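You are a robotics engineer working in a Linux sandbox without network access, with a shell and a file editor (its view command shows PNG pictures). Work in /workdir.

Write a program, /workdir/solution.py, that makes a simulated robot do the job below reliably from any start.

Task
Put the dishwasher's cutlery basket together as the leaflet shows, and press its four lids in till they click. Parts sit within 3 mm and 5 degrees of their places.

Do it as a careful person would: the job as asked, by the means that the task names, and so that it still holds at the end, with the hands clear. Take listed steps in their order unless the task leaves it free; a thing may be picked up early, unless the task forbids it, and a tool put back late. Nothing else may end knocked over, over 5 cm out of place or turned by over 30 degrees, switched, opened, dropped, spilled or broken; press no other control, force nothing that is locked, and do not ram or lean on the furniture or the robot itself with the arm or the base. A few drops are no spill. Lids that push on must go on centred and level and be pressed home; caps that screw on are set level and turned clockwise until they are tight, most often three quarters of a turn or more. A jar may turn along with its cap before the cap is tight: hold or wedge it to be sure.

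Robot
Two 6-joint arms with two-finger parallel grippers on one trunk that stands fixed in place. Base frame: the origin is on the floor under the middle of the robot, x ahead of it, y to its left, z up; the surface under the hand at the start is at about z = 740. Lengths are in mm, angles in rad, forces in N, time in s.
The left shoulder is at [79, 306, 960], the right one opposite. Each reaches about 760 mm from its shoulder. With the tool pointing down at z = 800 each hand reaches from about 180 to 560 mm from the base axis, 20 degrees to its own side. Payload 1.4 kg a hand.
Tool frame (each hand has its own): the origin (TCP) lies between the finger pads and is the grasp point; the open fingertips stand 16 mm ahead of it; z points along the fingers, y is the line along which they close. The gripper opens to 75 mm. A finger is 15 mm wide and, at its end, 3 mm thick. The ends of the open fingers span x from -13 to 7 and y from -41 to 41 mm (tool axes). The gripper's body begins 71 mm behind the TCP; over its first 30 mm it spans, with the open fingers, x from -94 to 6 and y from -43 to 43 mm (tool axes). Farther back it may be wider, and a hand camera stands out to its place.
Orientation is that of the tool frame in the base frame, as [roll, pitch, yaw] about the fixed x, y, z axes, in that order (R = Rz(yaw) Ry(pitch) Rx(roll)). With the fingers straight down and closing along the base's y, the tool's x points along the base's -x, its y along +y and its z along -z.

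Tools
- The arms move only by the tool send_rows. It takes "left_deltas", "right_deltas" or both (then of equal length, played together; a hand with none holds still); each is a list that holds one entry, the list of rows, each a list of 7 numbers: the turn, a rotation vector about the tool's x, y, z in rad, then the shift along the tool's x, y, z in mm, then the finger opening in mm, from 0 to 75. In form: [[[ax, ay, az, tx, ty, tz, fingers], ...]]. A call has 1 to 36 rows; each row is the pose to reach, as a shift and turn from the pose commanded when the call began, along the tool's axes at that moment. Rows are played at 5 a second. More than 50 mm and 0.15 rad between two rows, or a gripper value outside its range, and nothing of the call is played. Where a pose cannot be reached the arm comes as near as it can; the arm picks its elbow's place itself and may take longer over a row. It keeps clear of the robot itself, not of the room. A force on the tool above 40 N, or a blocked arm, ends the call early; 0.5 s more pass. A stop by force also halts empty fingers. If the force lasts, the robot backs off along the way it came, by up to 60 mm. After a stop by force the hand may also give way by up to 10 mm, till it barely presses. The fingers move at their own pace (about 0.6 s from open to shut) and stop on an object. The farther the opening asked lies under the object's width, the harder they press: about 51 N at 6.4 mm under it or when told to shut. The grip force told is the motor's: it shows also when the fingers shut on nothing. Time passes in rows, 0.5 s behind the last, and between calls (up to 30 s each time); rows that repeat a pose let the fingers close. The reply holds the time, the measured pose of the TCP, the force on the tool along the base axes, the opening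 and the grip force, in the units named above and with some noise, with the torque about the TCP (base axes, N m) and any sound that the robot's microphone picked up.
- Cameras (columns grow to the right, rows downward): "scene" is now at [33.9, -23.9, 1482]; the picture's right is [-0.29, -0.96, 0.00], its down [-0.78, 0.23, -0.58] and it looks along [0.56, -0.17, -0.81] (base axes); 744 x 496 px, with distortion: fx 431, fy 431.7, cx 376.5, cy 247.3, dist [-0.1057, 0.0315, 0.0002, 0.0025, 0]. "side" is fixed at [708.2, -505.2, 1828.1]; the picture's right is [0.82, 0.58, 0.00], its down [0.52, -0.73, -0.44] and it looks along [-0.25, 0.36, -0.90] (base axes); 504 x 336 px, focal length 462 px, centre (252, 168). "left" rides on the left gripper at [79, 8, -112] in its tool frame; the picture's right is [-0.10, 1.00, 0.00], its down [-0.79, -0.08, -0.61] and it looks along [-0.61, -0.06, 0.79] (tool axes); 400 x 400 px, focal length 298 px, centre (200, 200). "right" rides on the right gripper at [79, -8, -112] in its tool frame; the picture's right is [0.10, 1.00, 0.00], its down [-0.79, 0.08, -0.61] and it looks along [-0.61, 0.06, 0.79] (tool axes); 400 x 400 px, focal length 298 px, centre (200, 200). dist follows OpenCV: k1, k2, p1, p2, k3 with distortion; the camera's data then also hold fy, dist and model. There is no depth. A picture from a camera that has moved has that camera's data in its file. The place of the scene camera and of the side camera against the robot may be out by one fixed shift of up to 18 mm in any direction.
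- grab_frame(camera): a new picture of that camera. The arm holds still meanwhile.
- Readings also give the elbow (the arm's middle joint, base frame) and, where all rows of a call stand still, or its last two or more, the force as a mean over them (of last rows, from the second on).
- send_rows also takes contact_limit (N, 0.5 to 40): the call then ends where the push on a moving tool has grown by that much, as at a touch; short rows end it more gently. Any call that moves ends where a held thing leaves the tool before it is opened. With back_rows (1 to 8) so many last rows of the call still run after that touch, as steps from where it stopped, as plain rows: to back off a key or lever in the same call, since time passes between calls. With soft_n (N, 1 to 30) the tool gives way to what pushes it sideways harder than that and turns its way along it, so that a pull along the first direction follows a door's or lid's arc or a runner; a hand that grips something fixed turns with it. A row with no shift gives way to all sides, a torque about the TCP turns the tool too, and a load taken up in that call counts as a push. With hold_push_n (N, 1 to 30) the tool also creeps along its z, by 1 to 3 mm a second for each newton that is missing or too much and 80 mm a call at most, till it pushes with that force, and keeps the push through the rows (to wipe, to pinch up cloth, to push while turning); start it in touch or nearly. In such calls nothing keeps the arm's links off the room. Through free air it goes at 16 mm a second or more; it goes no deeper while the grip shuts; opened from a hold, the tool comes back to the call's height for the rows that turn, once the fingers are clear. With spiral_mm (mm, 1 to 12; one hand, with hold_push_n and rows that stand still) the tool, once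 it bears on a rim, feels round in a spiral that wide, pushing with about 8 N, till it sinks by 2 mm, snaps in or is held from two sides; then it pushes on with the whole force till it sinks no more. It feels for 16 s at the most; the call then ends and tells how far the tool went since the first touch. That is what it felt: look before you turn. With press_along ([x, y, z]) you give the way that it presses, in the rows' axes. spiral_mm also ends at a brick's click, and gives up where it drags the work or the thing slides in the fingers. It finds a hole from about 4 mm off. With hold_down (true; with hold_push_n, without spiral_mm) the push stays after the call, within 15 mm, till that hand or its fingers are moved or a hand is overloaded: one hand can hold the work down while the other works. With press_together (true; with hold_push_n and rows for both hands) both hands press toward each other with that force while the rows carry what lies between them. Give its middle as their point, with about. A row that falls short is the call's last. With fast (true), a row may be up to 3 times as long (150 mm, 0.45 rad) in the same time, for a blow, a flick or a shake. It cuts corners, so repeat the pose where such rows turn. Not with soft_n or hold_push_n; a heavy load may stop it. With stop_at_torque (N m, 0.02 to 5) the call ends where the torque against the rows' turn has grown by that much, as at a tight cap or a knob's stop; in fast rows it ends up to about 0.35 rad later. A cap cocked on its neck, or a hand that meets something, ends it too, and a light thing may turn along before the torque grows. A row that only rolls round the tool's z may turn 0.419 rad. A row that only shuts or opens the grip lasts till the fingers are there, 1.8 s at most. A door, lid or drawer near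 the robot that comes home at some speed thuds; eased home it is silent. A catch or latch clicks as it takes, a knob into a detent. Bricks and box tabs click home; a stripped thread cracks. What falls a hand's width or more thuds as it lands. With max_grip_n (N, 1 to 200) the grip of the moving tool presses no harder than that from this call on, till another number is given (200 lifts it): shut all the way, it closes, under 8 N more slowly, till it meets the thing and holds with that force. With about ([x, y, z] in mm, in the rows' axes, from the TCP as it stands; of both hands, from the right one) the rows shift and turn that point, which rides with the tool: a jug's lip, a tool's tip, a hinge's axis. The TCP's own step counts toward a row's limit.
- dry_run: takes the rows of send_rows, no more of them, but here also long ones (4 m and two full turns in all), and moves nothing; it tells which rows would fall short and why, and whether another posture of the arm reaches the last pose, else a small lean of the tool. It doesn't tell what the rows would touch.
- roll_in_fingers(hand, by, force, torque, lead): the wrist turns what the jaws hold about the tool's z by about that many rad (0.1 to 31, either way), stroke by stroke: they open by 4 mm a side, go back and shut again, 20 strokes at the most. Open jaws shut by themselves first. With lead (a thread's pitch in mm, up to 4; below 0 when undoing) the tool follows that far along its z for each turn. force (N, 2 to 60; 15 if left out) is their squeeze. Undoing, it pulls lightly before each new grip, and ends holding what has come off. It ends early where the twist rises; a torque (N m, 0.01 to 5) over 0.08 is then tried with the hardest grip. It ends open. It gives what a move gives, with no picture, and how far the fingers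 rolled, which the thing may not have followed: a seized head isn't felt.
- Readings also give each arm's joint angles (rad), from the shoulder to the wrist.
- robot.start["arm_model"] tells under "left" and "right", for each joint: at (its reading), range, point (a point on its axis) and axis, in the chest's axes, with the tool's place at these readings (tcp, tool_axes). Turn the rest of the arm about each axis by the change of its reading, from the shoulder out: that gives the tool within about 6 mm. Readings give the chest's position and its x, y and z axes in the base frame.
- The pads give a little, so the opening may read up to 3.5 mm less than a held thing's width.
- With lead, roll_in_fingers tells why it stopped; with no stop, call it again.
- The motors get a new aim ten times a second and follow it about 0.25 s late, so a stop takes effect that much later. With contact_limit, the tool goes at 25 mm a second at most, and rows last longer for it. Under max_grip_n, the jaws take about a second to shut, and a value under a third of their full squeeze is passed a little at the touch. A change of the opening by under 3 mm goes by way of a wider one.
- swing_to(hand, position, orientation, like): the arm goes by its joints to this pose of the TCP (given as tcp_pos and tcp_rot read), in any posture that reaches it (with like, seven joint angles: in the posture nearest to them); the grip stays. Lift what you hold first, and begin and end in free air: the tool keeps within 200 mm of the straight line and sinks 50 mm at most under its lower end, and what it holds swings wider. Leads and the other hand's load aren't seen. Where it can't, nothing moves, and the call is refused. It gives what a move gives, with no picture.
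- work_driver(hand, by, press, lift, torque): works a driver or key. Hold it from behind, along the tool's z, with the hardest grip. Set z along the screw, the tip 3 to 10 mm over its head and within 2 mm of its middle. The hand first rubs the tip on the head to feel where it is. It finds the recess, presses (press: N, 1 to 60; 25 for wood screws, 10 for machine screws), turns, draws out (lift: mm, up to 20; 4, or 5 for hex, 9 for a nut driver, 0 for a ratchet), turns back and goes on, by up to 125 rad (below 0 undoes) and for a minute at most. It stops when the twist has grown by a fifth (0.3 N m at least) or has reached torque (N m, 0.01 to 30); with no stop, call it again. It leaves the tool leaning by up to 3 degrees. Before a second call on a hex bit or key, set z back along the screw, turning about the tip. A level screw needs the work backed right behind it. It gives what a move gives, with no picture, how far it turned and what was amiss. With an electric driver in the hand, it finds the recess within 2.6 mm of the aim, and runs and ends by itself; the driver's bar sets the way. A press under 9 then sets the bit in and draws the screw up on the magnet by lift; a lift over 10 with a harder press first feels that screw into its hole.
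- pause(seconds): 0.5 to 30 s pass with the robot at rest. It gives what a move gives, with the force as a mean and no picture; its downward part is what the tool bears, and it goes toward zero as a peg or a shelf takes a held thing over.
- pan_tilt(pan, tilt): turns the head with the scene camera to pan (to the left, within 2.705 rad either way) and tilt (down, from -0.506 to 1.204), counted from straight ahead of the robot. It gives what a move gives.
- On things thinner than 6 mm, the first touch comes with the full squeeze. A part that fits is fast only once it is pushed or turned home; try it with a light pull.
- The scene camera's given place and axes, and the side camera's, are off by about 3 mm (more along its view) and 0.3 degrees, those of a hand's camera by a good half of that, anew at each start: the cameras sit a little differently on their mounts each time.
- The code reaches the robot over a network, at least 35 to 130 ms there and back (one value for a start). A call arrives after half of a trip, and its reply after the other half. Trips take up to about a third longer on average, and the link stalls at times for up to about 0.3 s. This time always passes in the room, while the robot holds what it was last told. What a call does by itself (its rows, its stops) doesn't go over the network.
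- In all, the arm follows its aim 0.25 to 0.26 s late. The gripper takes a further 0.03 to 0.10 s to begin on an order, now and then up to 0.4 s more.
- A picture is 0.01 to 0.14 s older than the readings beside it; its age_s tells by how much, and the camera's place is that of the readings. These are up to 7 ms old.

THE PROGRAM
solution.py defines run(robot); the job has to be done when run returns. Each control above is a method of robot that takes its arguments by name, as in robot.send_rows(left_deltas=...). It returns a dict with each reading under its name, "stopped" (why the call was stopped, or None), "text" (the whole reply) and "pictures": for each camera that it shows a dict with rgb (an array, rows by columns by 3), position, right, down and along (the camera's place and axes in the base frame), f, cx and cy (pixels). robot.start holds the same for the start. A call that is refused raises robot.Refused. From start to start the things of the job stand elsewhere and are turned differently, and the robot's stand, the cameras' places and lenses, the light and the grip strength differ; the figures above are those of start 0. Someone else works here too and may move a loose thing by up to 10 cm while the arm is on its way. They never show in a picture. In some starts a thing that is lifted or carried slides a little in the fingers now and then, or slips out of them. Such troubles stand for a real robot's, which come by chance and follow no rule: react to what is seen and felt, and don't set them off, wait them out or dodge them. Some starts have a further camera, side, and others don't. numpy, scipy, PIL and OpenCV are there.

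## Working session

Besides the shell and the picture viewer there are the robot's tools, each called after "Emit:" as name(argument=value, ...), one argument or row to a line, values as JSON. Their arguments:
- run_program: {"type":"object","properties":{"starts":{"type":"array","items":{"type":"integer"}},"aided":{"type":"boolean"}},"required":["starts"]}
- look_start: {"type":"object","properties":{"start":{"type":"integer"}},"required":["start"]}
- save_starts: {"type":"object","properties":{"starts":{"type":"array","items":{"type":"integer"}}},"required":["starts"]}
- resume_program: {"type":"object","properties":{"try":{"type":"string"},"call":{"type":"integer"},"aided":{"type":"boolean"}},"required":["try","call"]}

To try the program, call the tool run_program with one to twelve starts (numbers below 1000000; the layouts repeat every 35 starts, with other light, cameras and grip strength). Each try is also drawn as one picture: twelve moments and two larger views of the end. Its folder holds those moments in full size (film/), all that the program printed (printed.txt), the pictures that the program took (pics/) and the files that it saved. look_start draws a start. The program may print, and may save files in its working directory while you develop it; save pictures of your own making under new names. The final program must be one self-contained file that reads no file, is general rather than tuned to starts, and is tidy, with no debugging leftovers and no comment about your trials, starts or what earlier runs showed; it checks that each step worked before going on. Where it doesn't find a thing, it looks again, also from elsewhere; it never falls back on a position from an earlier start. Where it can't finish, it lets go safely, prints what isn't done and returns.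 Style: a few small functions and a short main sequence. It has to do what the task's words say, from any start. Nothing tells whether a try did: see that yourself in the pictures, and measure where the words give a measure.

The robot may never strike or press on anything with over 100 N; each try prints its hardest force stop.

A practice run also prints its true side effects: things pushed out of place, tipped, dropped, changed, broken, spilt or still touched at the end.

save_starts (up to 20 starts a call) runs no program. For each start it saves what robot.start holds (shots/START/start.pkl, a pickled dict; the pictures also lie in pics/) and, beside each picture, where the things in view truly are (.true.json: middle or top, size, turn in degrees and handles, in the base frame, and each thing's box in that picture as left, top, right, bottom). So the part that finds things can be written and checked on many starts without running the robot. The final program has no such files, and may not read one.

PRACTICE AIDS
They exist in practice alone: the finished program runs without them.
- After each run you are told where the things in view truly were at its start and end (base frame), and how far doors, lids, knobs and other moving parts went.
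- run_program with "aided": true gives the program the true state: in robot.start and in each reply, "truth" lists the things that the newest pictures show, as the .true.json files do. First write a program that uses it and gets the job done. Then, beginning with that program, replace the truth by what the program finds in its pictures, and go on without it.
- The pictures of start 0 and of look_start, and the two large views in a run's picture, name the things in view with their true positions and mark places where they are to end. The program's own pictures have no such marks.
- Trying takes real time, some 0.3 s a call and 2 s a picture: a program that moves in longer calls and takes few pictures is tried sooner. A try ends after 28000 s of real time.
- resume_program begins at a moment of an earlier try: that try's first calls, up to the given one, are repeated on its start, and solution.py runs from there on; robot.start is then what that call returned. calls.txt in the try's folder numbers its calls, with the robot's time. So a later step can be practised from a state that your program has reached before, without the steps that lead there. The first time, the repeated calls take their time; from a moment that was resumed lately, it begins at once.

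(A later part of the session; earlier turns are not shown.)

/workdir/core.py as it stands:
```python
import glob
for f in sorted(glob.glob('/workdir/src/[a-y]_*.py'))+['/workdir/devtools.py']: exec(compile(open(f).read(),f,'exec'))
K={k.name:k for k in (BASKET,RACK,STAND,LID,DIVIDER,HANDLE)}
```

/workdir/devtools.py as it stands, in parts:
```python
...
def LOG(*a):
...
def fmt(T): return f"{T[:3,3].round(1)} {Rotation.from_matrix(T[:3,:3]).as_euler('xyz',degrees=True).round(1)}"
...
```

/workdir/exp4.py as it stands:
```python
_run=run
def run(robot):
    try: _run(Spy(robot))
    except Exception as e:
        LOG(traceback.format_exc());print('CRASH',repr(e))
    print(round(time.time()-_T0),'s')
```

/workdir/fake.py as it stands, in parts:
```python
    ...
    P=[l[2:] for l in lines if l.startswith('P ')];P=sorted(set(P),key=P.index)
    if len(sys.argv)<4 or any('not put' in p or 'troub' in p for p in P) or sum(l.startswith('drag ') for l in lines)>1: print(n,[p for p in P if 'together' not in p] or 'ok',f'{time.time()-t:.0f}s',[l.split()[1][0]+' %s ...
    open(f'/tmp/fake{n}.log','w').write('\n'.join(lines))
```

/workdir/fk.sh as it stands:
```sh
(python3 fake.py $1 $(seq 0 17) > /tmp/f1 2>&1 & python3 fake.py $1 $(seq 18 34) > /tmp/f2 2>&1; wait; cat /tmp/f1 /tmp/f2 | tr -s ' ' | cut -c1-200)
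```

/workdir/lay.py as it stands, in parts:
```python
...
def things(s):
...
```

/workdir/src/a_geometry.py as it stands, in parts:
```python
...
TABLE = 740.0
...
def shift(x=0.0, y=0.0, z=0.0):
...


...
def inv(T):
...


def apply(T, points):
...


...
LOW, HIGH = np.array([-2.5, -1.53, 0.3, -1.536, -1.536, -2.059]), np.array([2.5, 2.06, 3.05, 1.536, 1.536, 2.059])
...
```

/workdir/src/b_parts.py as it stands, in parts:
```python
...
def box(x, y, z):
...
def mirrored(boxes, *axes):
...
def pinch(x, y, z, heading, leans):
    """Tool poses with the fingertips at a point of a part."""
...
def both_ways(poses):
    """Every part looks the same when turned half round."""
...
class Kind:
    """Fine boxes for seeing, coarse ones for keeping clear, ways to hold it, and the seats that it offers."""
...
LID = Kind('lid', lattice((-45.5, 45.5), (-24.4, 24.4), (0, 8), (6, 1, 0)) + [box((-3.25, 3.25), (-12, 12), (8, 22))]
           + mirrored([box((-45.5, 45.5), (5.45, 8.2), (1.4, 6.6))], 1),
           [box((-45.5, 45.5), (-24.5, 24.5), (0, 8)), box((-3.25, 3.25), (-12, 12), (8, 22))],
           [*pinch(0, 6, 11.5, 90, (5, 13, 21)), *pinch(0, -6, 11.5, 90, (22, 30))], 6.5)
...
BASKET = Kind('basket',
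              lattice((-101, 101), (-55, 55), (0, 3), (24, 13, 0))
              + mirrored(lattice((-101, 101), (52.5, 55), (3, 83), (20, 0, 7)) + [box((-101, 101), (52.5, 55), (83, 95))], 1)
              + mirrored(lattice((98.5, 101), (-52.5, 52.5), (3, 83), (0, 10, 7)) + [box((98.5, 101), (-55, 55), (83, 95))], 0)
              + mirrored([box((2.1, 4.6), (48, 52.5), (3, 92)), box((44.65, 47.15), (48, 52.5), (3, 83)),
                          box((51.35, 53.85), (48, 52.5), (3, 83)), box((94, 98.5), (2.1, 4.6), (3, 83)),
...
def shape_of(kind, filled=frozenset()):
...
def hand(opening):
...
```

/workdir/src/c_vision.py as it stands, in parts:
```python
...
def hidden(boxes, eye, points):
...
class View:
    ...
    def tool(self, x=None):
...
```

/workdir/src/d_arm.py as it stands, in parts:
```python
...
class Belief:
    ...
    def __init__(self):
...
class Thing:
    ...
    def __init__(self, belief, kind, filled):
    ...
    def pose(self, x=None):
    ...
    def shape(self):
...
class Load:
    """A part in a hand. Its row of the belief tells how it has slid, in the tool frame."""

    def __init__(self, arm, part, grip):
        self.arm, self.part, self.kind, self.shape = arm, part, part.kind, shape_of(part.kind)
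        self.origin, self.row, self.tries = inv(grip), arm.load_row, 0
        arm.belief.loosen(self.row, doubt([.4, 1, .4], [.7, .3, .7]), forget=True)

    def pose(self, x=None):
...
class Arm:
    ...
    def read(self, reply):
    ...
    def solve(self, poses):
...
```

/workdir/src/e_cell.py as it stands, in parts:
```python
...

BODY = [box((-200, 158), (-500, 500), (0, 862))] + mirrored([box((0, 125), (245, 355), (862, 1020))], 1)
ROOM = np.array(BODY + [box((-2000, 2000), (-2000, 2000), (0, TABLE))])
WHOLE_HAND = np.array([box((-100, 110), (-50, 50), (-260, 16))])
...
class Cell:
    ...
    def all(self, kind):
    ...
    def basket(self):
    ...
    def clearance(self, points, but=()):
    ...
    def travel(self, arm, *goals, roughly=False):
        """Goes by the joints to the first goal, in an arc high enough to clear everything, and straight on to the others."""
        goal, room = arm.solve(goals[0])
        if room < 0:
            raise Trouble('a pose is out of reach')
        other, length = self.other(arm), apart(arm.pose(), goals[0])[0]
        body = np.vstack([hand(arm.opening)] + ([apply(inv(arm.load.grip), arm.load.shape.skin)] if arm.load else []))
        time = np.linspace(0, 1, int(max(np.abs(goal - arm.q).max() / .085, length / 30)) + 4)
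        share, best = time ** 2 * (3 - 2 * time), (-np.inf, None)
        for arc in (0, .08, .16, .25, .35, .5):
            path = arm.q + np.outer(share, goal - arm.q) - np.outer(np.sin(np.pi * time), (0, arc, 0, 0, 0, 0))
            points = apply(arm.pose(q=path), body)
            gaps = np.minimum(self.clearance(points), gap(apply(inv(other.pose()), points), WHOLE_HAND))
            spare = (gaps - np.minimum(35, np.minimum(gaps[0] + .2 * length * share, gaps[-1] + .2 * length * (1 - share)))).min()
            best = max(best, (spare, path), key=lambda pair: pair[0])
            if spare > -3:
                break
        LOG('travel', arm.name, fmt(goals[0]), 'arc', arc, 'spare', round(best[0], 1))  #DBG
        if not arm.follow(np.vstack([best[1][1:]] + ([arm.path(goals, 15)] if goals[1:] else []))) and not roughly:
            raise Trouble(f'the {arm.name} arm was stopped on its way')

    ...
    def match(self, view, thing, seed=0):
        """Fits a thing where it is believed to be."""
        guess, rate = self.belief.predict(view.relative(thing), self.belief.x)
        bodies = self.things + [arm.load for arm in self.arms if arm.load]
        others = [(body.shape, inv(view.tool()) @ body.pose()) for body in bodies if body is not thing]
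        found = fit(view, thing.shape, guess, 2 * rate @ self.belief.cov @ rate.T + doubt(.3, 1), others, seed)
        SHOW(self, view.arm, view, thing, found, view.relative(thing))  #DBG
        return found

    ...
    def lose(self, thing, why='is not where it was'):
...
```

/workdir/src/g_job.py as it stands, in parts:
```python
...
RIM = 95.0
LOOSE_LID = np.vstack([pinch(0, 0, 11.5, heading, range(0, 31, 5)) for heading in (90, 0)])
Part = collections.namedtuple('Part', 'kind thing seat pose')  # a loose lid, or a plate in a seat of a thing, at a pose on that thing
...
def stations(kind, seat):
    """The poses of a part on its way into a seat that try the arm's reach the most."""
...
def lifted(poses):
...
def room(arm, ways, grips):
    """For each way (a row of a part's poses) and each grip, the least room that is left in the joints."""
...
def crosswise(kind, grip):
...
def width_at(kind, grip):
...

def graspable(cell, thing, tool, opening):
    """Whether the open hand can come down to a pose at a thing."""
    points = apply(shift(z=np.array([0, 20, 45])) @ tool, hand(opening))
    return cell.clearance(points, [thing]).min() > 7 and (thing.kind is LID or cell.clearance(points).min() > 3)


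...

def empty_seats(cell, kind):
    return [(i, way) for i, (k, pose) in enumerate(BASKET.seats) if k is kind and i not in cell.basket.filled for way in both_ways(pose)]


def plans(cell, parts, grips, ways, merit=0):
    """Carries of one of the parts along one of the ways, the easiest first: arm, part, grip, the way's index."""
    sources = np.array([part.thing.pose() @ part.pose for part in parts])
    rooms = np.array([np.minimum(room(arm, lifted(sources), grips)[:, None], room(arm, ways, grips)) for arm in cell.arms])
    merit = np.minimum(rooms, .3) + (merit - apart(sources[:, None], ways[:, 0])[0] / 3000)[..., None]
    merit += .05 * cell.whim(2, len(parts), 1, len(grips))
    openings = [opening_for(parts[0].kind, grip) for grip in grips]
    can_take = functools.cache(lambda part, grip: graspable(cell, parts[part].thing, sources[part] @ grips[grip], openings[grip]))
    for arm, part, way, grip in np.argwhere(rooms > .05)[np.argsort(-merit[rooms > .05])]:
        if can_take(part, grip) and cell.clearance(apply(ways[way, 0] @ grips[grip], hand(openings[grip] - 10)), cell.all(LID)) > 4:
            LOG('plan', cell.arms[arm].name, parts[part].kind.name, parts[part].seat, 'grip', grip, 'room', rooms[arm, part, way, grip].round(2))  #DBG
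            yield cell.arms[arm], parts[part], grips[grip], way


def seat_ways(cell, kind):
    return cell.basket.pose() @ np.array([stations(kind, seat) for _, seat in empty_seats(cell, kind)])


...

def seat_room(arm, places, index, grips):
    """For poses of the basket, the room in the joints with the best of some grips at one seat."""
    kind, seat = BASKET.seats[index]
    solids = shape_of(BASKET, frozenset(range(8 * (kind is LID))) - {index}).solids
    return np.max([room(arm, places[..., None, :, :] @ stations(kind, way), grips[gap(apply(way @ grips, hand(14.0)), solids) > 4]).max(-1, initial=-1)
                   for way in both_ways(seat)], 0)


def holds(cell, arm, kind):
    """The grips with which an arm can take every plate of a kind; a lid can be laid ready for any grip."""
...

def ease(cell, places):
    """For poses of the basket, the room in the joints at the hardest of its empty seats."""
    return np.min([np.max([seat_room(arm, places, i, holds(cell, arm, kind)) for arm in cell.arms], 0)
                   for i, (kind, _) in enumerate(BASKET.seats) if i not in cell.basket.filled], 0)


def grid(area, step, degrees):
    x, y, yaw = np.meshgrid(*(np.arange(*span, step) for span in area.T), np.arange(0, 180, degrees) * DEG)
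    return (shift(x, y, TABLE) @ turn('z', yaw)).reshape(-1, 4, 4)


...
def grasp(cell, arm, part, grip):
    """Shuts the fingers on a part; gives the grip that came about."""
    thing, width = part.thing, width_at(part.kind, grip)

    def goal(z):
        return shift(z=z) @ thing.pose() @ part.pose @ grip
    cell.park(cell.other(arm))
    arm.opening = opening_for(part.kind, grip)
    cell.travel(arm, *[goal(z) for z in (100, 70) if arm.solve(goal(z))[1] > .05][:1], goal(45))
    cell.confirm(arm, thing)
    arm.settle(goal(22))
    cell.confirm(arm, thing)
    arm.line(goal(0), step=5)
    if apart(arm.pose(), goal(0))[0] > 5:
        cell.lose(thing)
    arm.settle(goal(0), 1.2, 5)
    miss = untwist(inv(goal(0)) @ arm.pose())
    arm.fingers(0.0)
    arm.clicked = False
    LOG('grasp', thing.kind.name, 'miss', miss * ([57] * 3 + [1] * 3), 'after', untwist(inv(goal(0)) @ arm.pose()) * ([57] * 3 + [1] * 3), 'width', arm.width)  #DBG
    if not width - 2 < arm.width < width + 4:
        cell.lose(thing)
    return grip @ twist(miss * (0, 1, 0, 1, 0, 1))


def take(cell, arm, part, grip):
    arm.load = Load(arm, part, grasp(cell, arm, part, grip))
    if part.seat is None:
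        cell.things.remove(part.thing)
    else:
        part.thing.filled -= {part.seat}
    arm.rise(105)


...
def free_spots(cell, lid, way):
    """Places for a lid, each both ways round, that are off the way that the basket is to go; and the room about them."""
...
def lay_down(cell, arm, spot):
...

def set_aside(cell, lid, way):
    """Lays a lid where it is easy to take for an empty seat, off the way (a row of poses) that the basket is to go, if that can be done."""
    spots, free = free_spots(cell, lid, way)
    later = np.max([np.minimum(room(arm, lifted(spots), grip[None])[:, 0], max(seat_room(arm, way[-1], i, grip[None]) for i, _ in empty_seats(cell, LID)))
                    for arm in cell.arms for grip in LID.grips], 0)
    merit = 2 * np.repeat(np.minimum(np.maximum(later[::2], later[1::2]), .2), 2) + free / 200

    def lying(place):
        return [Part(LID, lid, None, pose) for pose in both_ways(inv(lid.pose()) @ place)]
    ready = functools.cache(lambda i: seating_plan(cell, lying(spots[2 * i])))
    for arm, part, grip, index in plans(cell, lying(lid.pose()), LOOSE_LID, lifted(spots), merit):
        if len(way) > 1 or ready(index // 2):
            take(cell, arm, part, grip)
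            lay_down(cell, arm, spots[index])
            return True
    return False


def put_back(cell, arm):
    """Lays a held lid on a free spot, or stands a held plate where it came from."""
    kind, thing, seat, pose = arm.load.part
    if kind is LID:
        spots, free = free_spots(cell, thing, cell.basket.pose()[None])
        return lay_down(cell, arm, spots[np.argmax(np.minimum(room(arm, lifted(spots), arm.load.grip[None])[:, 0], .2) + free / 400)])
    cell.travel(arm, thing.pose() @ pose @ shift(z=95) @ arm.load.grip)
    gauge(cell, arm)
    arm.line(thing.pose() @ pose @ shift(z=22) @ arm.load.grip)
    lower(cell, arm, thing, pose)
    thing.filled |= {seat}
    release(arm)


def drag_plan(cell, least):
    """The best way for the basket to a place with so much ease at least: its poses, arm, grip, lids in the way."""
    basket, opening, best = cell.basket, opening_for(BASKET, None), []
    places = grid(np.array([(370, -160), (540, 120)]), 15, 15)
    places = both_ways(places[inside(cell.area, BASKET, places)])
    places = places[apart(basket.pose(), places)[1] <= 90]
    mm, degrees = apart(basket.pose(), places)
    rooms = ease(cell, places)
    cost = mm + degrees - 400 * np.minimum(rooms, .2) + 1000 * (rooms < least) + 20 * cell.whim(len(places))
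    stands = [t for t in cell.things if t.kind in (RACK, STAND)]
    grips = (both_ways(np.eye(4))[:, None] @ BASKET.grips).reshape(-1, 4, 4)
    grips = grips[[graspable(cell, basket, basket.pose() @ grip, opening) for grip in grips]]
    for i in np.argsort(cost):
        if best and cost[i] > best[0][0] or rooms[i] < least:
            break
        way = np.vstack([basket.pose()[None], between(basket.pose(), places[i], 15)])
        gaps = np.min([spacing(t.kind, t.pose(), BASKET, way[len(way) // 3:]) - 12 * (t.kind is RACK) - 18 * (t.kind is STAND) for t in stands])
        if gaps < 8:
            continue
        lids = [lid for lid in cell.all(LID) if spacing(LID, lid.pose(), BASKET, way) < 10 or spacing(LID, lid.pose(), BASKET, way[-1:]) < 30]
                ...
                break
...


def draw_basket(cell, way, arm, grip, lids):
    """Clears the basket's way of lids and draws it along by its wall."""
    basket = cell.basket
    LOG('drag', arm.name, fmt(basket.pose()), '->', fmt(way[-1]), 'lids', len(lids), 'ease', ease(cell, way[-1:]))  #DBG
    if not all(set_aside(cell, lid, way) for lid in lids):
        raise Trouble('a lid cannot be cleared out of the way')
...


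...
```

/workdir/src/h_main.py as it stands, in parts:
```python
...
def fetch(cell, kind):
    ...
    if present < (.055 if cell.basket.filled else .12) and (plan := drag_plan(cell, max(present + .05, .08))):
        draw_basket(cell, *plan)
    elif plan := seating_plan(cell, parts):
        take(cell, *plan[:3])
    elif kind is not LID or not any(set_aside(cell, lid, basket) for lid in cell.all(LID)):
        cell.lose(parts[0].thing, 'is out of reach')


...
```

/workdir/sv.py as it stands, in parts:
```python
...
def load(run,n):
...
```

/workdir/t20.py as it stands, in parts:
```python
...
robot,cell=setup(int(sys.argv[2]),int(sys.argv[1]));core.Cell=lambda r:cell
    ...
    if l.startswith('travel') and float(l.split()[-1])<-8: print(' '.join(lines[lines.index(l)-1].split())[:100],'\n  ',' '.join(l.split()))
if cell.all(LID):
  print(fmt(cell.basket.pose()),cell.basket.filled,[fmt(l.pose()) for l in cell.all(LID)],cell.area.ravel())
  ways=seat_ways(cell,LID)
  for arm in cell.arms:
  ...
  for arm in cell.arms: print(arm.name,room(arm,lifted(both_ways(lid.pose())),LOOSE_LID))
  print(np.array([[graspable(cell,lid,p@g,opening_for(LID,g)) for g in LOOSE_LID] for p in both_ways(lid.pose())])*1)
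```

```bash
cd /workdir && sed -i 's/^if cell.all(LID):/cell.things+=cell.missing\nif cell.all(LID):/' t20.py; for a in "0 33" "1 1" "2 27"; do echo "== $a"; python3 t20.py $a | tr -s ' '; done;  grep -v "advance\|gauge\|travel" /tmp/fake13.log | tr -s ' ' | cut -c1-120 | uniq -c | head -50
```

```text
== 0 33
['P trouble: the lid is out of reach', 'P trouble: the lid is out of reach', 'P not put in: lid']
grasp lid miss [-0. -0. -0. 0. 0. -0.] after [-0. -0. -0. 0. 0. -0.] width 6.5 
 travel right [ 218.1 -215.6 817.5] [-180. 0. -90.] arc 0.5 spare -21.2
[445. -48. 740.] [ 0. 0. 62.] frozenset({0, 1, 2, 3, 4, 5, 7}) ['[205. 223. 740.] [ 0. 0. 71.]'] [ 170.11 -263.62 538.33 272.53]
left [[-0.98 -0.99 -1.01 -1.15 -1.43]
 [-0.38 -0.09 0.18 0.29 0.54]]
right [[-0.34 -0.49 -0.64 -0.71 -0.87]
 [-0.26 -0.12 0. 0.05 0.17]]
[[ 0. 0. 0. 6.5 10.6]
 [12.6 11.9 7.4 0. 0. ]]
ease [0.18]
left [[-0.87 -0.9 -0.92 -0.94 -0.95 -0.97 -0.98 0.26 0.26 0.27 0.29 0.19 0.09 -0.02]
 [ 0.44 0.35 0.26 0.18 0.09 0.01 -0.08 0.31 0.29 0.27 0.26 0.26 0.27 0.29]]
right [[-0.16 -0.15 -0.13 -0.13 -0.12 -0.12 -0.13 -0.49 -0.3 -0.12 0.05 0.22 0.38 0.53]
 [-0.12 -0.13 -0.13 -0.15 -0.17 -0.19 -0.22 -1.02 -1.02 -1.02 -1.02 -1.03 -1.03 -1.03]]
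[[0 0 0 0 0 0 0 0 0 0 0 0 0 0]
 [0 0 0 0 0 0 0 0 0 0 0 0 0 0]]
== 1 1
['P trouble: the lid is out of reach', 'P trouble: the lid is out of reach', 'P not put in: lid']
plan right lid None grip 2 room 0.37 
 travel right [ 249.4 -286. 866.4] [180. 21. -90.] arc 0.5 spare -35.0
[ 412.5 -144.6 740. ] [ 0. 0. 31.4] frozenset({0, 1, 2, 3, 4, 5, 7}) ['[ 202.7 -151.3 740. ] [ 0. 0. -16.]'] [ 153.43 -346.28 536.49 180.18]
left [[-1.06 -1.37 -1.68 -1.84 -2.14]
 [-0.95 -0.64 -0.33 -0.2 0.08]]
right [[ 0.06 -0.02 -0.12 -0.17 -0.34]
 [ 0.17 0.2 0.23 0.22 0.22]]
[[ 0. 0. 0. 6.5 10.6]
 [12.6 11.9 7.4 0. 0. ]]
ease [0.23]
left [[-0.44 -0.46 -0.49 -0.52 -0.55 -0.58 -0.61 0.2 0.29 0.38 0.47 0.54 0.62 0.69]
 [ 0.12 0.25 0.38 0.51 0.63 0.75 0.86 -0.02 -0.05 -0.08 -0.12 -0.16 -0.21 -0.32]]
right [[ 0.6 0.51 0.43 0.35 0.27 0.2 0.12 0.53 0.48 0.43 0.39 0.36 0.33 0.31]
 [-0.48 -0.53 -0.58 -0.62 -0.66 -0.71 -0.74 0.21 0.13 0.05 -0.03 -0.11 -0.19 -0.27]]
[[0 0 0 0 0 0 0 0 0 0 0 0 0 0]
 [0 0 0 0 0 0 0 0 0 0 0 0 0 0]]
== 2 27
['P trouble: the lid is out of reach', 'P trouble: the lid is out of reach', 'P not put in: lid']
[ 417.5 -128.4 740. ] [ 0. 0. 12.9] frozenset({0, 1, 2, 3, 4, 5, 7}) ['[564.3 -36.7 740. ] [ 0. 0. -160.]'] [ 299.55 -330.77 634.69 225.37]
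left [[-1.11 -1.4 -1.68 -1.82 -2.1 ]
 [-0.96 -0.68 -0.41 -0.29 -0.06]]
right [[ 0.15 0.16 0.16 0.14 0.11]
 [ 0.08 0.03 -0.04 -0.08 -0.19]]
[[ 0. 0. 0. 6.5 10.6]
 [12.6 11.9 7.4 0. 0. ]]
ease [0.14]
left [[-0.98 -0.82 -0.66 -0.5 -0.34 -0.19 -0.06 -0.44 -0.55 -0.67 -0.79 -0.92 -1.05 -1.19]
 [-0.4 -0.51 -0.67 -0.84 -1.01 -1.18 -1.35 -0.9 -0.78 -0.66 -0.54 -0.43 -0.32 -0.22]]
right [[-0.3 -0.32 -0.35 -0.37 -0.41 -0.45 -0.49 -0.94 -0.94 -0.95 -0.96 -0.96 -0.97 -1.12]
 [-0.4 -0.37 -0.34 -0.32 -0.3 -0.29 -0.28 -0.71 -0.52 -0.33 -0.15 0.02 0.19 0.35]]
[[1 1 1 1 1 1 1 0 0 0 1 1 1 1]
 [1 1 1 1 1 1 1 1 1 0 0 0 0 0]]
      1 drag right [469. 32. 740.] [ 0. 0. 179.] -> [445. 65. 740.] [ 0. 0. 180.] lids 0 ease [0.22]
      1 grasp basket miss [-0. -0. -0. 0. 0. 0.] after [-0. -0. -0. -0. 0. 0.] width 2.5
      1 plan left divider 0 grip 1 room 0.31
      1 grasp rack miss [ 0. -0. -0. -0. -0. 0.] after [ 0. -0. -0. -0. -0. 0.] width 3
      1 ===== done divider 2
      1 plan left divider 1 grip 1 room 0.31
      1 grasp rack miss [ 0. -0. 0. 0. 0. 0.] after [ 0. -0. 0. 0. 0. 0.] width 3
      1 ===== done divider 1
      1 plan left divider 2 grip 4 room 0.35
      1 grasp rack miss [ 0. -0. 0. -0. 0. 0.] after [ 0. -0. 0. -0. 0. 0.] width 3
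      1 ===== done divider 0
      1 plan left handle 0 grip 0 room 0.44
      1 grasp stand miss [ 0. -0. -0. 0. 0. -0.] after [ 0. -0. -0. 0. 0. -0.] width 3
      1 ===== done handle 3
      1 plan right lid None grip 4 room 0.64
      1 grasp lid miss [ 0. -0. -0. 0. -0. 0.] after [ 0. -0. -0. 0. -0. 0.] width 6.5
      1 ===== done lid 7
      1 plan left lid None grip 2 room 0.13
      1 grasp lid miss [ 0. -0. -0. 0. 0. 0.] after [ 0. -0. -0. 0. 0. 0.] width 6.5
      1 ===== done lid 5
      1 plan left lid None grip 7 room 0.66
      1 plan left lid None grip 8 room 0.64
      1 plan left lid None grip 9 room 0.63
      1 plan left lid None grip 10 room 0.6
      1 plan right lid None grip 12 room 0.56
      1 plan right lid None grip 13 room 0.87
      1 plan left lid None grip 7 room 0.54
      1 plan left lid None grip 13 room 0.39
      1 plan left lid None grip 12 room 0.47
      1 plan left lid None grip 11 room 0.54
      1 plan left lid None grip 10 room 0.34
      1 plan left lid None grip 8 room 0.47
      1 plan left lid None grip 9 room 0.41
      1 plan left lid None grip 8 room 0.71
      1 plan left lid None grip 3 room 0.55
      1 grasp lid miss [-0. -0. 0. 0. -0. 0.] after [-0. -0. 0. 0. -0. 0.] width 24.0
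      1 aside [293.2 202.6 740. ] [0. 0. 0.] [293.2 202.6 738. ] [-0. -0. -0.]
      1 plan left lid None grip 4 room 0.52
      1 grasp lid miss [-0. -0. 0. 0. 0. 0.] after [-0. -0. 0. 0. -0. 0.] width 6.5
      1 ===== done lid 6
      1 plan right lid None grip 8 room 0.33
      1 plan right lid None grip 7 room 0.38
      1 plan right lid None grip 13 room 0.58
      1 plan right lid None grip 12 room 0.64
      1 plan right lid None grip 8 room 0.83
      1 plan left lid None grip 4 room 0.4
      1 grasp lid miss [ 0. -0. -0. 0. -0. 0.] after [ 0. -0. -0. 0. -0. 0.] width 24.0
      1 aside [293.2 -73.4 740. ] [0. 0. 0.] [293.2 -73.4 738. ] [ 0. -0. 0.]
      1 plan left lid None grip 4 room 0.4
      1 grasp lid miss [ 0. -0. 0. -0. -0. -0.] after [ 0. -0. 0. -0. -0. -0.] width 6.5
```

```bash
cd /workdir && python3 - <<'E'
def sub(p,a,b,n=1):
    p='src/'+p;s=open(p).read();assert s.count(a)>=1,(p,a);open(p,'w').write(s.replace(a,b))
sub('g_job.py',"pinch(0, 0, 11.5, heading, range(0, 31, 5))","pinch(0, 0, 11.5, heading, range(-20, 31, 5))")
sub('g_job.py','''def graspable(cell, thing, tool, opening):
    """Whether the open hand can come down to a pose at a thing."""
    points = apply(shift(z=np.array([0, 20, 45])) @ tool, hand(opening))
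''','''def graspable(cell, arm, thing, tool, opening):
    """Whether the open hand can come down to a pose at a thing, seeing it past the robot's own body."""
    points = apply(shift(z=np.array([0, 20, 45])) @ tool, hand(opening))
    if hidden(BODY.boxes, (tool @ arm.mount)[:3, 3] + (0, 0, 20), apply(thing.pose(), thing.shape.skin)).mean() > .3:
        return False
''')
sub('g_job.py',"lambda part, grip: graspable(cell, parts","lambda arm, part, grip: graspable(cell, cell.arms[arm], parts")
sub('g_job.py',"can_take(part, grip)","can_take(arm, part, grip)")
sub('g_job.py',"graspable(cell, basket, basket.pose()","graspable(cell, cell.arms[0], basket, basket.pose()")
sub('e_cell.py',"""BODY = [box((-200, 158), (-500, 500), (0, 862))] + mirrored([box((0, 125), (245, 355), (862, 1020))], 1)
ROOM = np.array(BODY + [box((-2000, 2000), (-2000, 2000), (0, TABLE))])""","""BEAM = [box((0, 158), (-450, 450), (TABLE, 862))]
BODY = shape_of(Kind('robot', BEAM, BEAM + mirrored([box((0, 125), (245, 355), (862, 1020))], 1)))
ROOM = np.vstack([BODY.solids, [box((-2000, 2000), (-2000, 2000), (0, TABLE))]])""")
sub('e_cell.py',"for body in bodies if body is not thing]\n","for body in bodies if body is not thing] + [(BODY, inv(view.tool()))]\n")
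sub('e_cell.py',"""        for arc in (0, .08, .16, .25, .35, .5):
            path = arm.q + np.outer(share, goal - arm.q) - np.outer(np.sin(np.pi * time), (0, arc, 0, 0, 0, 0))
""","""        for arc in (0, 0), (.08, 0), (.16, 0), (0, .2), (.25, 0), (0, .4), (.35, 0), (.2, .3), (0, .6), (.5, 0), (.3, .5):
            path = np.clip(arm.q + np.outer(share, goal - arm.q) - np.outer(np.sin(np.pi * time), (0, *arc, 0, 0, 0)), LOW, HIGH)
""")
s=open('fake.py').read()
s=s.replace("or sum(l.startswith('drag ') for l in lines)>1:","or sum(l.startswith('drag ') for l in lines)>2 or min(sp)<-10:")
open('fake.py','w').write(s)
E
./build.sh devtools.py exp4.py; for s in 0 1 2 3; do echo seed $s; bash fk.sh $s; done
```

```text
seed 0
24 ['trouble: the lid is out of reach', 'not put in: lid'] 22s ['r 615,-19,20>460,-25,75 n3 e0.26'] aside 3 rooms 0.05 spare -1.4
seed 1
1 ok 2s [] aside 3 rooms 0.15 spare -16.1
13 ['trouble: the lid is out of reach'] 31s ['l 486.3,41.9,179.4>460,65,-165 n0 e0.13'] aside 2 rooms 0.05 spare -2.0
14 ['trouble: there is no free spot for a lid'] 9s ['r 496.6,-100.1,-2.8>445,5,-0 n2 e0.21', 'r 501.1,-105.6,-0.6>445,5,0 n1 e0.21', 'r 498,-105.2,-0.2>445,5,0 n1 e0.21', 'r 493.3,-106.3,-0.5>460,5,-0
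23 ['trouble: there is no free spot for a lid'] 3s ['r 524.4,-114.5,176.1>415,-145,-150 n1 e0.21', 'r 525.8,-110.9,177.8>400,-130,-150 n1 e0.2'] aside 1 rooms 0.22 spare -4.4
24 ['trouble: the lid is out of reach'] 6s ['r 613.2,-25.9,21.4>475,-25,75 n3 e0.17'] aside 4 rooms 0.06 spare -14.1
seed 2
15 ['moved stand3'] 3s ['r 523.6,-52.7,68.3>490,-25,75 n0 e0.08', 'r 487.6,-26.1,76.2>490,-10,90 n0 e0.17', 'r 497,-8.7,92>490,-10,90 n0 e0.17'] aside 1 rooms 0.16 spare -2.4
24 ['moved lid6', 'trouble: the lid is out of reach', 'not put in: lid'] 17s ['r 613.3,-14,20.2>460,-25,75 n3 e0.26'] aside 3 rooms 0.05 spare -3.0
27 ['moved lid5', 'trouble: the lid is out of reach', 'not put in: lid'] 5s ['r 521.6,-125.1,12.4>415,-115,15 n1 e0.13'] aside 1 rooms 0.18 spare -2.6
31 ['moved basket1'] 2s ['l 519.2,29.2,-77.6>475,35,-90 n0 e0.2', 'l 512.6,35.5,-93.3>475,35,-90 n0 e0.2', 'l 491.6,46.9,-89>475,35,-90 n0 e0.2'] aside 1 rooms 0.18 spare -0.8
seed 3
6 ):
 ~~~~~^^^^^^^^^^^^^^^^^^^^^^^^^^^^^^^^^^^^^^^^^^^^^^^^^^^^^^^^^^
 File "/workdir/src/g_job.py", line 79, in plans
 LOG('plan', cell.arms[arm].name, parts[part].kind.name, parts[part].seat, 'grip', grip, 'room', rooms[arm, part, way, grip].round(2)) #DBG
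 ~~~^^^^^^^^^^^^^^^^^^^^^^^^^^^^^^^^^^^^^^^^^^^^^^^^^^^^^^^^^^^^^^^^^^^^^^^^^^^^^^^^^^^^^^^^^^^^^^^^^^^^^^^^^^^^^^^^^^^^^^^^^^^^^^^^^^
 File "/workdir/fake.py", line 19, in _log
 if len(lines)>90000: raise RuntimeError("loop")
 ^^^^^^^^^^^^^^^^^^^^^^^^^^
RuntimeError: loop

24 ['moved basket3'] 3s ['r 600.2,6.3,21.7>460,20,-0 n1 e0.15', 'l 461.3,22.2,1.9>460,20,-0 n0 e0.15', 'l 465.7,10.1,3.3>460,20,0 n0 e0.15', 'l 515.7,19.8,-2.9>460,5,-0 n0 e0.17'] aside 2 rooms 0.13 s
```

```bash
cd /workdir && sed -i 's/graspable(cell,lid,p@g/graspable(cell,arm,lid,p@g/' t20.py; sed -i 's/if len(lines)>90000: raise RuntimeError("loop")/pass/' fake.py; for a in "0 24" "3 6"; do echo "== $a"; python3 t20.py $a | tr -s ' '; done; python3 fake.py 0 24 >/dev/null; grep -v "advance\|gauge\|travel\|grasp" /tmp/fake24.log | tr -s ' ' | cut -c1-100 | awk '/^plan/{p=$0;n++;next}{if(n)print n,p;n=0;print}' | head -24
```

```text
== 0 24
['P trouble: the lid is out of reach', 'P trouble: the lid is out of reach', 'P not put in: lid']
[460. -25. 740.] [ 0. 0. 75.] frozenset({0, 1, 2, 3, 5, 6, 7}) ['[654. 269.9 740. ] [ 0. 0. -90.]'] [ 366.02 -222.13 727.69 332.4 ]
left [[-0.72 -0.99 -1.26 -1.39 -1.65]
 [-0.57 -0.31 -0.06 0.06 0.29]]
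right [[-0.37 -0.44 -0.53 -0.54 -0.64]
 [ 0.2 0.38 0.55 0.62 0.78]]
[[ 0. 0. 0. 6.5 10.6]
 [12.6 11.9 7.4 0. 0. ]]
ease [0.55]
left [[-1.75 -1.56 -1.35 -1.15 -0.95 -0.75 -0.55 -0.36 -0.17 0.01 0.18 -0.7 -0.66 -0.63 -0.61 -0.59 -0.57 -0.56 -0.55 -0.55 -0.55 -0.56]
 [-1.02 -1.02 -1.03 -1.03 -1.03 -1.03 -1.03 -1.03 -1.04 -1.17 -1.38 -0.58 -0.57 -0.56 -0.55 -0.55 -0.55 -0.56 -0.58 -0.59 -0.62 -0.65]]
right [[-4.13 -3.93 -3.72 -3.52 -3.31 -3.11 -2.91 -2.72 -2.52 -2.34 -2.16 -1.92 -2.07 -2.22 -2.39 -2.56 -2.75 -2.93 -3.13 -3.33 -3.53 -3.74]
 [-1.87 -2.03 -2.19 -2.37 -2.55 -2.74 -2.93 -3.14 -3.34 -3.55 -3.77 -4.09 -3.89 -3.69 -3.5 -3.3 -3.1 -2.91 -2.72 -2.54 -2.36 -2.19]]
[[1 1 1 1 1 1 1 1 1 1 1 1 1 1 1 1 1 1 1 1 1 1]
 [1 1 1 1 1 1 1 1 1 1 1 1 1 1 1 1 1 1 1 1 1 1]]
== 3 6
['P trouble: the lid is out of reach', 'P trouble: the lid is out of reach', 'P not put in: lid']
[510.8 -29.4 740. ] [ 0. 0. 94.3] frozenset({0, 1, 2, 3, 4, 5, 7}) ['[ 266.6 -140.9 740. ] [0. 0. 0.]'] [ 218.59 -284.94 565.28 260.95]
left [[-0.52 -0.72 -0.97 -1.09 -1.34]
 [-0.44 -0.2 0.03 0.13 0.34]]
right [[-0.82 -1.09 -1.36 -1.49 -1.76]
 [-0.67 -0.41 -0.15 -0.06 0.19]]
[[ 0. 0. 0. 6.5 10.6]
 [12.6 11.9 7.4 0. 0. ]]
ease [0.03]
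left [[-0.56 -0.57 -0.58 -0.59 -0.6 -0.62 -0.64 -0.66 -0.68 -0.71 -0.74 -0.18 -0.1 -0.06 0.07 0.14 0.22 0.29 0.35 0.41 0.47 0.52]
 [-0.62 -0.47 -0.31 -0.16 -0.06 0.14 0.29 0.43 0.57 0.7 0.82 0.24 0.22 0.19 0.17 0.14 0.1 0.07 0.03 -0.01 -0.06 -0.26]]
right [[ 0.6 0.67 0.74 0.81 0.79 0.72 0.66 0.6 0.55 0.5 0.45 0.53 0.61 0.7 0.78 0.82 0.74 0.66 0.58 0.51 0.44 0.37]
 [ 0.21 0.15 0.1 0.04 -0.02 -0.08 -0.14 -0.2 -0.26 -0.32 -0.38 -0.11 -0.16 -0.21 -0.26 -0.31 -0.36 -0.41 -0.45 -0.5 -0.55 -0.59]]
[[1 1 1 1 1 1 1 1 1 1 1 1 1 1 1 1 0 0 0 0 0 0]
 [1 1 1 1 1 1 1 1 1 1 1 0 0 0 0 1 1 1 1 1 1 1]]
drag right [615. -19. 740.] [ 0. 0. 20.] -> [460. -25. 740.] [ 0. 0. 75.] lids 3 ease [0.26]
1 plan left lid None grip 21 room 0.79
aside [414. 173.9 740. ] [0. 0. 0.] [414. 173.9 738. ] [ 0. -0. -0.]
1 plan left lid None grip 19 room 0.41
aside [546. 305.9 740. ] [0. 0. 0.] [546. 305.9 738. ] [ 0. -0. -0.]
1 plan left lid None grip 10 room 0.11
aside [654. 269.9 740. ] [ 0. 0. -90.] [654. 269.9 738. ] [ 0. 0. -90.]
1 plan left divider 0 grip 4 room 0.55
===== done divider 2
1 plan left divider 1 grip 4 room 0.44
===== done divider 1
1 plan left divider 2 grip 5 room 0.41
===== done divider 0
1 plan right handle 0 grip 0 room 0.53
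===== done handle 3
1 plan left lid None grip 4 room 0.7
===== done lid 7
1 plan left lid None grip 4 room 0.58
===== done lid 5
1 plan left lid None grip 2 room 0.26
===== done lid 6
397 plan left lid None grip 10 room 0.06
P trouble: the lid is out of reach
TROUBLE the lid is out of reach
```

```bash
cd /workdir && python3 - <<'E'
def sub(p,a,b,n=1):
    p='src/'+p;s=open(p).read();assert s.count(a)>=1,(p,a);open(p,'w').write(s.replace(a,b))
s=open('src/g_job.py').read()
i=s.index('def empty_seats');j=s.index('def plans')
s=s[:i]+'''def empty_seats(cell, kind):
    return [index for index, (k, _) in enumerate(BASKET.seats) if k is kind and index not in cell.basket.filled]


'''+s[j:]
i=s.index('def seat_ways');j=s.index('def seat_room')
s=s[:i]+'''def seat_ways(cell, index):
    kind, seat = BASKET.seats[index]
    return cell.basket.pose() @ np.array([stations(kind, way) for way in both_ways(seat)])


def seating_plan(cell, parts, index):
    """The easiest way to bring one of some like parts to a seat: arm, part, grip, way; or None."""
    return next(plans(cell, parts, parts[0].kind.grips, seat_ways(cell, index)), None)


def hardest_first(cell, parts):
    """The empty seats for some like parts, those first to which the fewest of them can be brought."""
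    def choices(index):
        return sum(seating_plan(cell, parts[i:i + 2], index) is not None for i in range(0, len(parts), 2))
    return sorted(empty_seats(cell, parts[0].kind), key=lambda index: (choices(index), seat_ease(cell, cell.basket.pose(), index)))


def seat_for(cell, arm):
    """A seat that can be reached with a part as it is held, if possible the one that it was taken for: index, pose; or None."""
    kind, grip = arm.load.kind, arm.load.grip
    for index in sorted(empty_seats(cell, kind), key=lambda index: index != arm.load.bound_for):
        ways = seat_ways(cell, index)
        rooms = room(arm, ways, grip[None])[:, 0] - 9 * (cell.clearance(apply(ways[:, 0] @ grip, hand(14.0)), cell.all(LID)) < 2)
        if rooms.max() > .01 and not crosswise(kind, grip):
            return index, both_ways(BASKET.seats[index][1])[np.argmax(rooms)]


'''+s[j:]
i=s.index('def ease(');j=s.index('def grid')
s=s[:i]+'''def seat_ease(cell, places, index):
    return np.max([seat_room(arm, places, index, holds(cell, arm, BASKET.seats[index][0])) for arm in cell.arms], 0)


def ease(cell, places):
    """For poses of the basket, the room in the joints at the hardest of its empty seats."""
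    return np.min([seat_ease(cell, places, index) for index in range(len(BASKET.seats)) if index not in cell.basket.filled], 0)


'''+s[j:]
i=s.index('def set_aside');j=s.index('def put_back')
s=s[:i]+'''def set_aside(cell, lid, way, seats):
    """Lays a lid ready for one of some seats, off the way (a row of poses) that the basket is to go; tells whether that could be done."""
    spots, free = free_spots(cell, lid, way)
    later = np.max([np.minimum(room(arm, lifted(spots), grip[None])[:, 0], max(seat_room(arm, way[-1], i, grip[None]) for i in seats))
                    for arm in cell.arms for grip in LID.grips], 0, initial=-1)
    later = np.repeat(np.minimum(np.maximum(later[::2], later[1::2]), .2), 2)
    keep = (later > .02) | (len(way) > 1)
    spots, merit = spots[keep], (2 * later + free / 200)[keep]

    def lying(place):
        return [Part(LID, lid, None, pose) for pose in both_ways(inv(lid.pose()) @ place)]
    ready = functools.cache(lambda i: seating_plan(cell, lying(spots[2 * i]), seats[0]))
    for arm, part, grip, index in plans(cell, lying(lid.pose()), LOOSE_LID, lifted(spots), merit):
        if len(way) > 1 or ready(index // 2):
            take(cell, arm, part, grip, None)
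            lay_down(cell, arm, spots[index])
            return True
    return False


'''+s[j:]
open('src/g_job.py','w').write(s)
sub('g_job.py',"set_aside(cell, lid, way) for","set_aside(cell, lid, way, empty_seats(cell, LID)) for")
sub('g_job.py',"def take(cell, arm, part, grip):\n    arm.load = Load(arm, part, grasp(cell, arm, part, grip))","def take(cell, arm, part, grip, bound_for):\n    arm.load = Load(arm, part, grasp(cell, arm, part, grip), bound_for)")
sub('d_arm.py',"def __init__(self, arm, part, grip):","def __init__(self, arm, part, grip, bound_for):")
sub('d_arm.py',"self.origin, self.row, self.tries = inv(grip), arm.load_row, 0","self.origin, self.row, self.bound_for, self.tries = inv(grip), arm.load_row, bound_for, 0")
sub('g_job.py',"    for arm, part, way, grip in np.argwhere(rooms > .05)[np.argsort(-merit[rooms > .05])]:","    enough = rooms > max(.05 - .01 * cell.setbacks, .02)\n    for arm, part, way, grip in np.argwhere(enough)[np.argsort(-merit[enough])]:")
sub('g_job.py',"            LOG('plan', cell.arms[arm].name, parts[part].kind.name, parts[part].seat, 'grip', grip, 'room', rooms[arm, part, way, grip].round(2))  #DBG\n","")
sub('g_job.py',"    thing, width = part.thing, width_at(part.kind, grip)\n","    thing, width = part.thing, width_at(part.kind, grip)\n    LOG('plan', arm.name, part.kind.name, part.seat, fmt(thing.pose() @ part.pose @ grip), 'room', arm.solve(thing.pose() @ part.pose @ grip)[1].round(2))  #DBG\n")
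sub('h_main.py','''        draw_basket(cell, *plan)
    elif plan := seating_plan(cell, parts):
        take(cell, *plan[:3])
    elif kind is not LID or not any(set_aside(cell, lid, basket) for lid in cell.all(LID)):
        cell.lose(parts[0].thing, 'is out of reach')
''','''        return draw_basket(cell, *plan)
    for index in hardest_first(cell, parts):
        if plan := seating_plan(cell, parts, index):
            return take(cell, *plan[:3], index)
        if any(set_aside(cell, lid, basket, [index]) for lid in cell.all(kind)):
            return
    cell.lose(parts[0].thing, 'is out of reach')
''')
s=open('t20.py').read().replace("ways=seat_ways(cell,LID)","ways=seat_ways(cell,empty_seats(cell,LID)[0])");open('t20.py','w').write(s)
E
./build.sh devtools.py exp4.py; for s in 0 1 2 3 4; do echo seed $s; bash fk.sh $s; done
```

```text
seed 0
24 ['trouble: the lid is out of reach', 'not put in: lid'] 4s ['r 615,-19,20>460,-25,75 n3 e0.26'] aside 3 rooms 0.16 spare -1.3
34 ok 3s ['r 480,-113,-116>460,-130,-135 n0 e0.13'] aside 1 rooms 0.34 spare -28.2
seed 1
14 ['trouble: there is no free spot for a lid'] 9s ['r 496.6,-100.1,-2.8>445,5,-0 n2 e0.21', 'r 501.1,-105.6,-0.6>445,5,0 n1 e0.21', 'r 498,-105.2,-0.2>445,5,0 n1 e0.21', 'r 493.3,-106.3,-0.5>460,5,-0
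23 ['trouble: there is no free spot for a lid'] 3s ['r 524.4,-114.5,176.1>415,-145,-150 n1 e0.21', 'r 525.8,-110.9,177.8>400,-130,-150 n1 e0.2'] aside 1 rooms 0.48 spare -4.4
24 ok 3s ['r 613.2,-25.9,21.4>475,-25,75 n3 e0.17'] aside 4 rooms 0.14 spare -14.0
seed 2
15 ['moved stand3'] 3s ['r 523.6,-52.7,68.3>490,-25,75 n0 e0.08', 'r 487.6,-26.1,76.2>490,-10,90 n0 e0.17', 'r 497,-8.7,92>490,-10,90 n0 e0.17'] aside 0 rooms 0.15 spare -2.8
24 ['moved lid6', 'trouble: the lid is out of reach', 'not put in: lid'] 4s ['r 613.3,-14,20.2>460,-25,75 n3 e0.26'] aside 3 rooms 0.16 spare -1.5
seed 3
24 ['moved basket3'] 3s ['r 600.2,6.3,21.7>460,20,-0 n1 e0.15', 'l 461.3,22.2,1.9>460,20,-0 n0 e0.15', 'r 465.7,10.1,3.3>460,5,0 n0 e0.17', 'l 515.7,4.8,-2.9>460,5,-0 n0 e0.17'] aside 1 rooms 0.43 spa
seed 4
```

```bash
cd /workdir && python3 t20.py 0 34 | tr -s ' ' | head -5;  python3 t20.py 1 24 | tr -s ' ' | head -5; python3 fake.py 0 24 >/dev/null; grep -v "advance\|gauge\|travel\|grasp" /tmp/fake24.log | tr -s ' ' | cut -c1-100 | head -26; python3 - <<'E'
from lay import things
for n in (24,34):
  for t in things(n):
    if 'basket' in t['name'] or 'stand' in t['name'] or 'leaf' in t['name'] or 'tray' in t['name']: print(n,t['name'][-14:],t['centre'],t['yaw'])
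E
python3 fake.py 0 34 >/dev/null; grep -B3 "spare -2[0-9]\." /tmp/fake34.log | tr -s ' '
```

```text
['P the basket is put together']
travel right [466.1 -66.5 930.5] [180. 36.1 135. ] arc (0.08, 0) spare 0.0 
 travel left [ 271.3 -113.3 981.9] [-180. 45. -177.3] arc (0.3, 0.5) spare -28.2
travel left [ 271.3 -113.3 981.9] [-180. 45. -177.3] arc (0.3, 0.5) spare -28.2 
 travel left [ 260. 400. 1000.] [180. 0. 180.] arc (0.3, 0.5) spare -28.2
['P the basket is put together']
grasp lid miss [ 0. 0. 0. 0. -0. 0.] after [ 0. 0. 0. 0. -0. 0.] width 6.5 
 travel left [398.2 121.2 817.4] [180. 5. 180.] arc (0.3, 0.5) spare -14.0
drag right [615. -19. 740.] [ 0. 0. 20.] -> [460. -25. 740.] [ 0. 0. 75.] lids 3 ease [0.26]
plan left lid None [413.1 125.7 765.4] [-180. 30. -171.] room 0.96
aside [414. 173.9 740. ] [0. 0. 0.] [414. 173.9 738. ] [ 0. -0. -0.]
plan left lid None [437. -20.5 766.5] [180. 20. 90.] room 0.47
aside [546. 305.9 740. ] [0. 0. 0.] [546. 305.9 738. ] [ 0. -0. -0.]
plan left lid None [ 391.3 -170.9 765.4] [-180. 30. 165.] room 0.16
aside [654. 269.9 740. ] [ 0. 0. -90.] [654. 269.9 738. ] [ 0. 0. -90.]
plan right basket None [556.3 -97.6 836.9] [-180. 30. -160.] room 0.5
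plan left divider 0 [521. 138. 825.9] [180. 30. 180.] room 0.78
===== done divider 0
plan left divider 1 [523.5 178. 827. ] [180. 20. 180.] room 0.59
===== done divider 1
plan left divider 2 [522.2 218. 826.5] [180. 25. 180.] room 0.78
===== done divider 2
plan right handle 0 [ 465. -198. 837.] [-180. 20. -166.] room 0.94
===== done handle 3
plan left lid None [414. 173.6 766.4] [180. 21. 90.] room 0.8
===== done lid 6
plan left lid None [424.6 277. 766.3] [-180. 22. -150.] room 0.95
===== done lid 7
plan left lid None [546. 293.9 766.3] [-180. 22. -90.] room 0.33
===== done lid 5
P trouble: the lid is out of reach
TROUBLE the lid is out of reach
P trouble: the lid is out of reach
TROUBLE the lid is out of reach
24 cutlery basket [615.0, -19.0, 787.0] 20.0
24 basket divider [553.0, 218.0, 787.0] 0.0
24 basket divider [553.0, 178.0, 787.0] 0.0
24 basket divider [553.0, 138.0, 787.0] 0.0
24 basket handle [545.0, -178.0, 813.0] 14.0
24 ted basket lid [435.0, 283.0, 751.0] -60.0
24 ted basket lid [421.0, 127.0, 751.0] -171.0
24 ted basket lid [437.0, -26.0, 751.0] -90.0
24 ted basket lid [399.0, -173.0, 751.0] -105.0
24 handle stand [545.0, -178.0, 751.0] 14.0
34 cutlery basket [480.0, -113.0, 787.0] -116.0
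34 basket divider [448.0, 132.0, 787.0] -3.0
34 basket divider [446.0, 92.0, 787.0] -3.0
34 basket divider [444.0, 52.0, 787.0] -3.0
34 basket handle [500.0, -333.0, 813.0] -19.0
34 ted basket lid [578.0, 133.0, 751.0] 99.0
34 ted basket lid [343.0, 61.0, 751.0] 89.0
34 ted basket lid [289.0, -166.0, 751.0] -73.0
34 ted basket lid [308.0, -313.0, 751.0] 153.0
34 handle stand [500.0, -333.0, 751.0] -19.0
travel right [414. 93.7 925.9] [-180. 30. 177.] arc (0.08, 0) spare 0.0
grasp rack miss [ 0. -0. -0. 0. 0. -0.] after [ 0. -0. -0. 0. 0. -0.] width 3
travel right [466.1 -66.5 930.5] [180. 36.1 135. ] arc (0.08, 0) spare 0.0
travel left [ 271.3 -113.3 981.9] [-180. 45. -177.3] arc (0.3, 0.5) spare -28.2
travel left [ 260. 400. 1000.] [180. 0. 180.] arc (0.3, 0.5) spare -28.2
```

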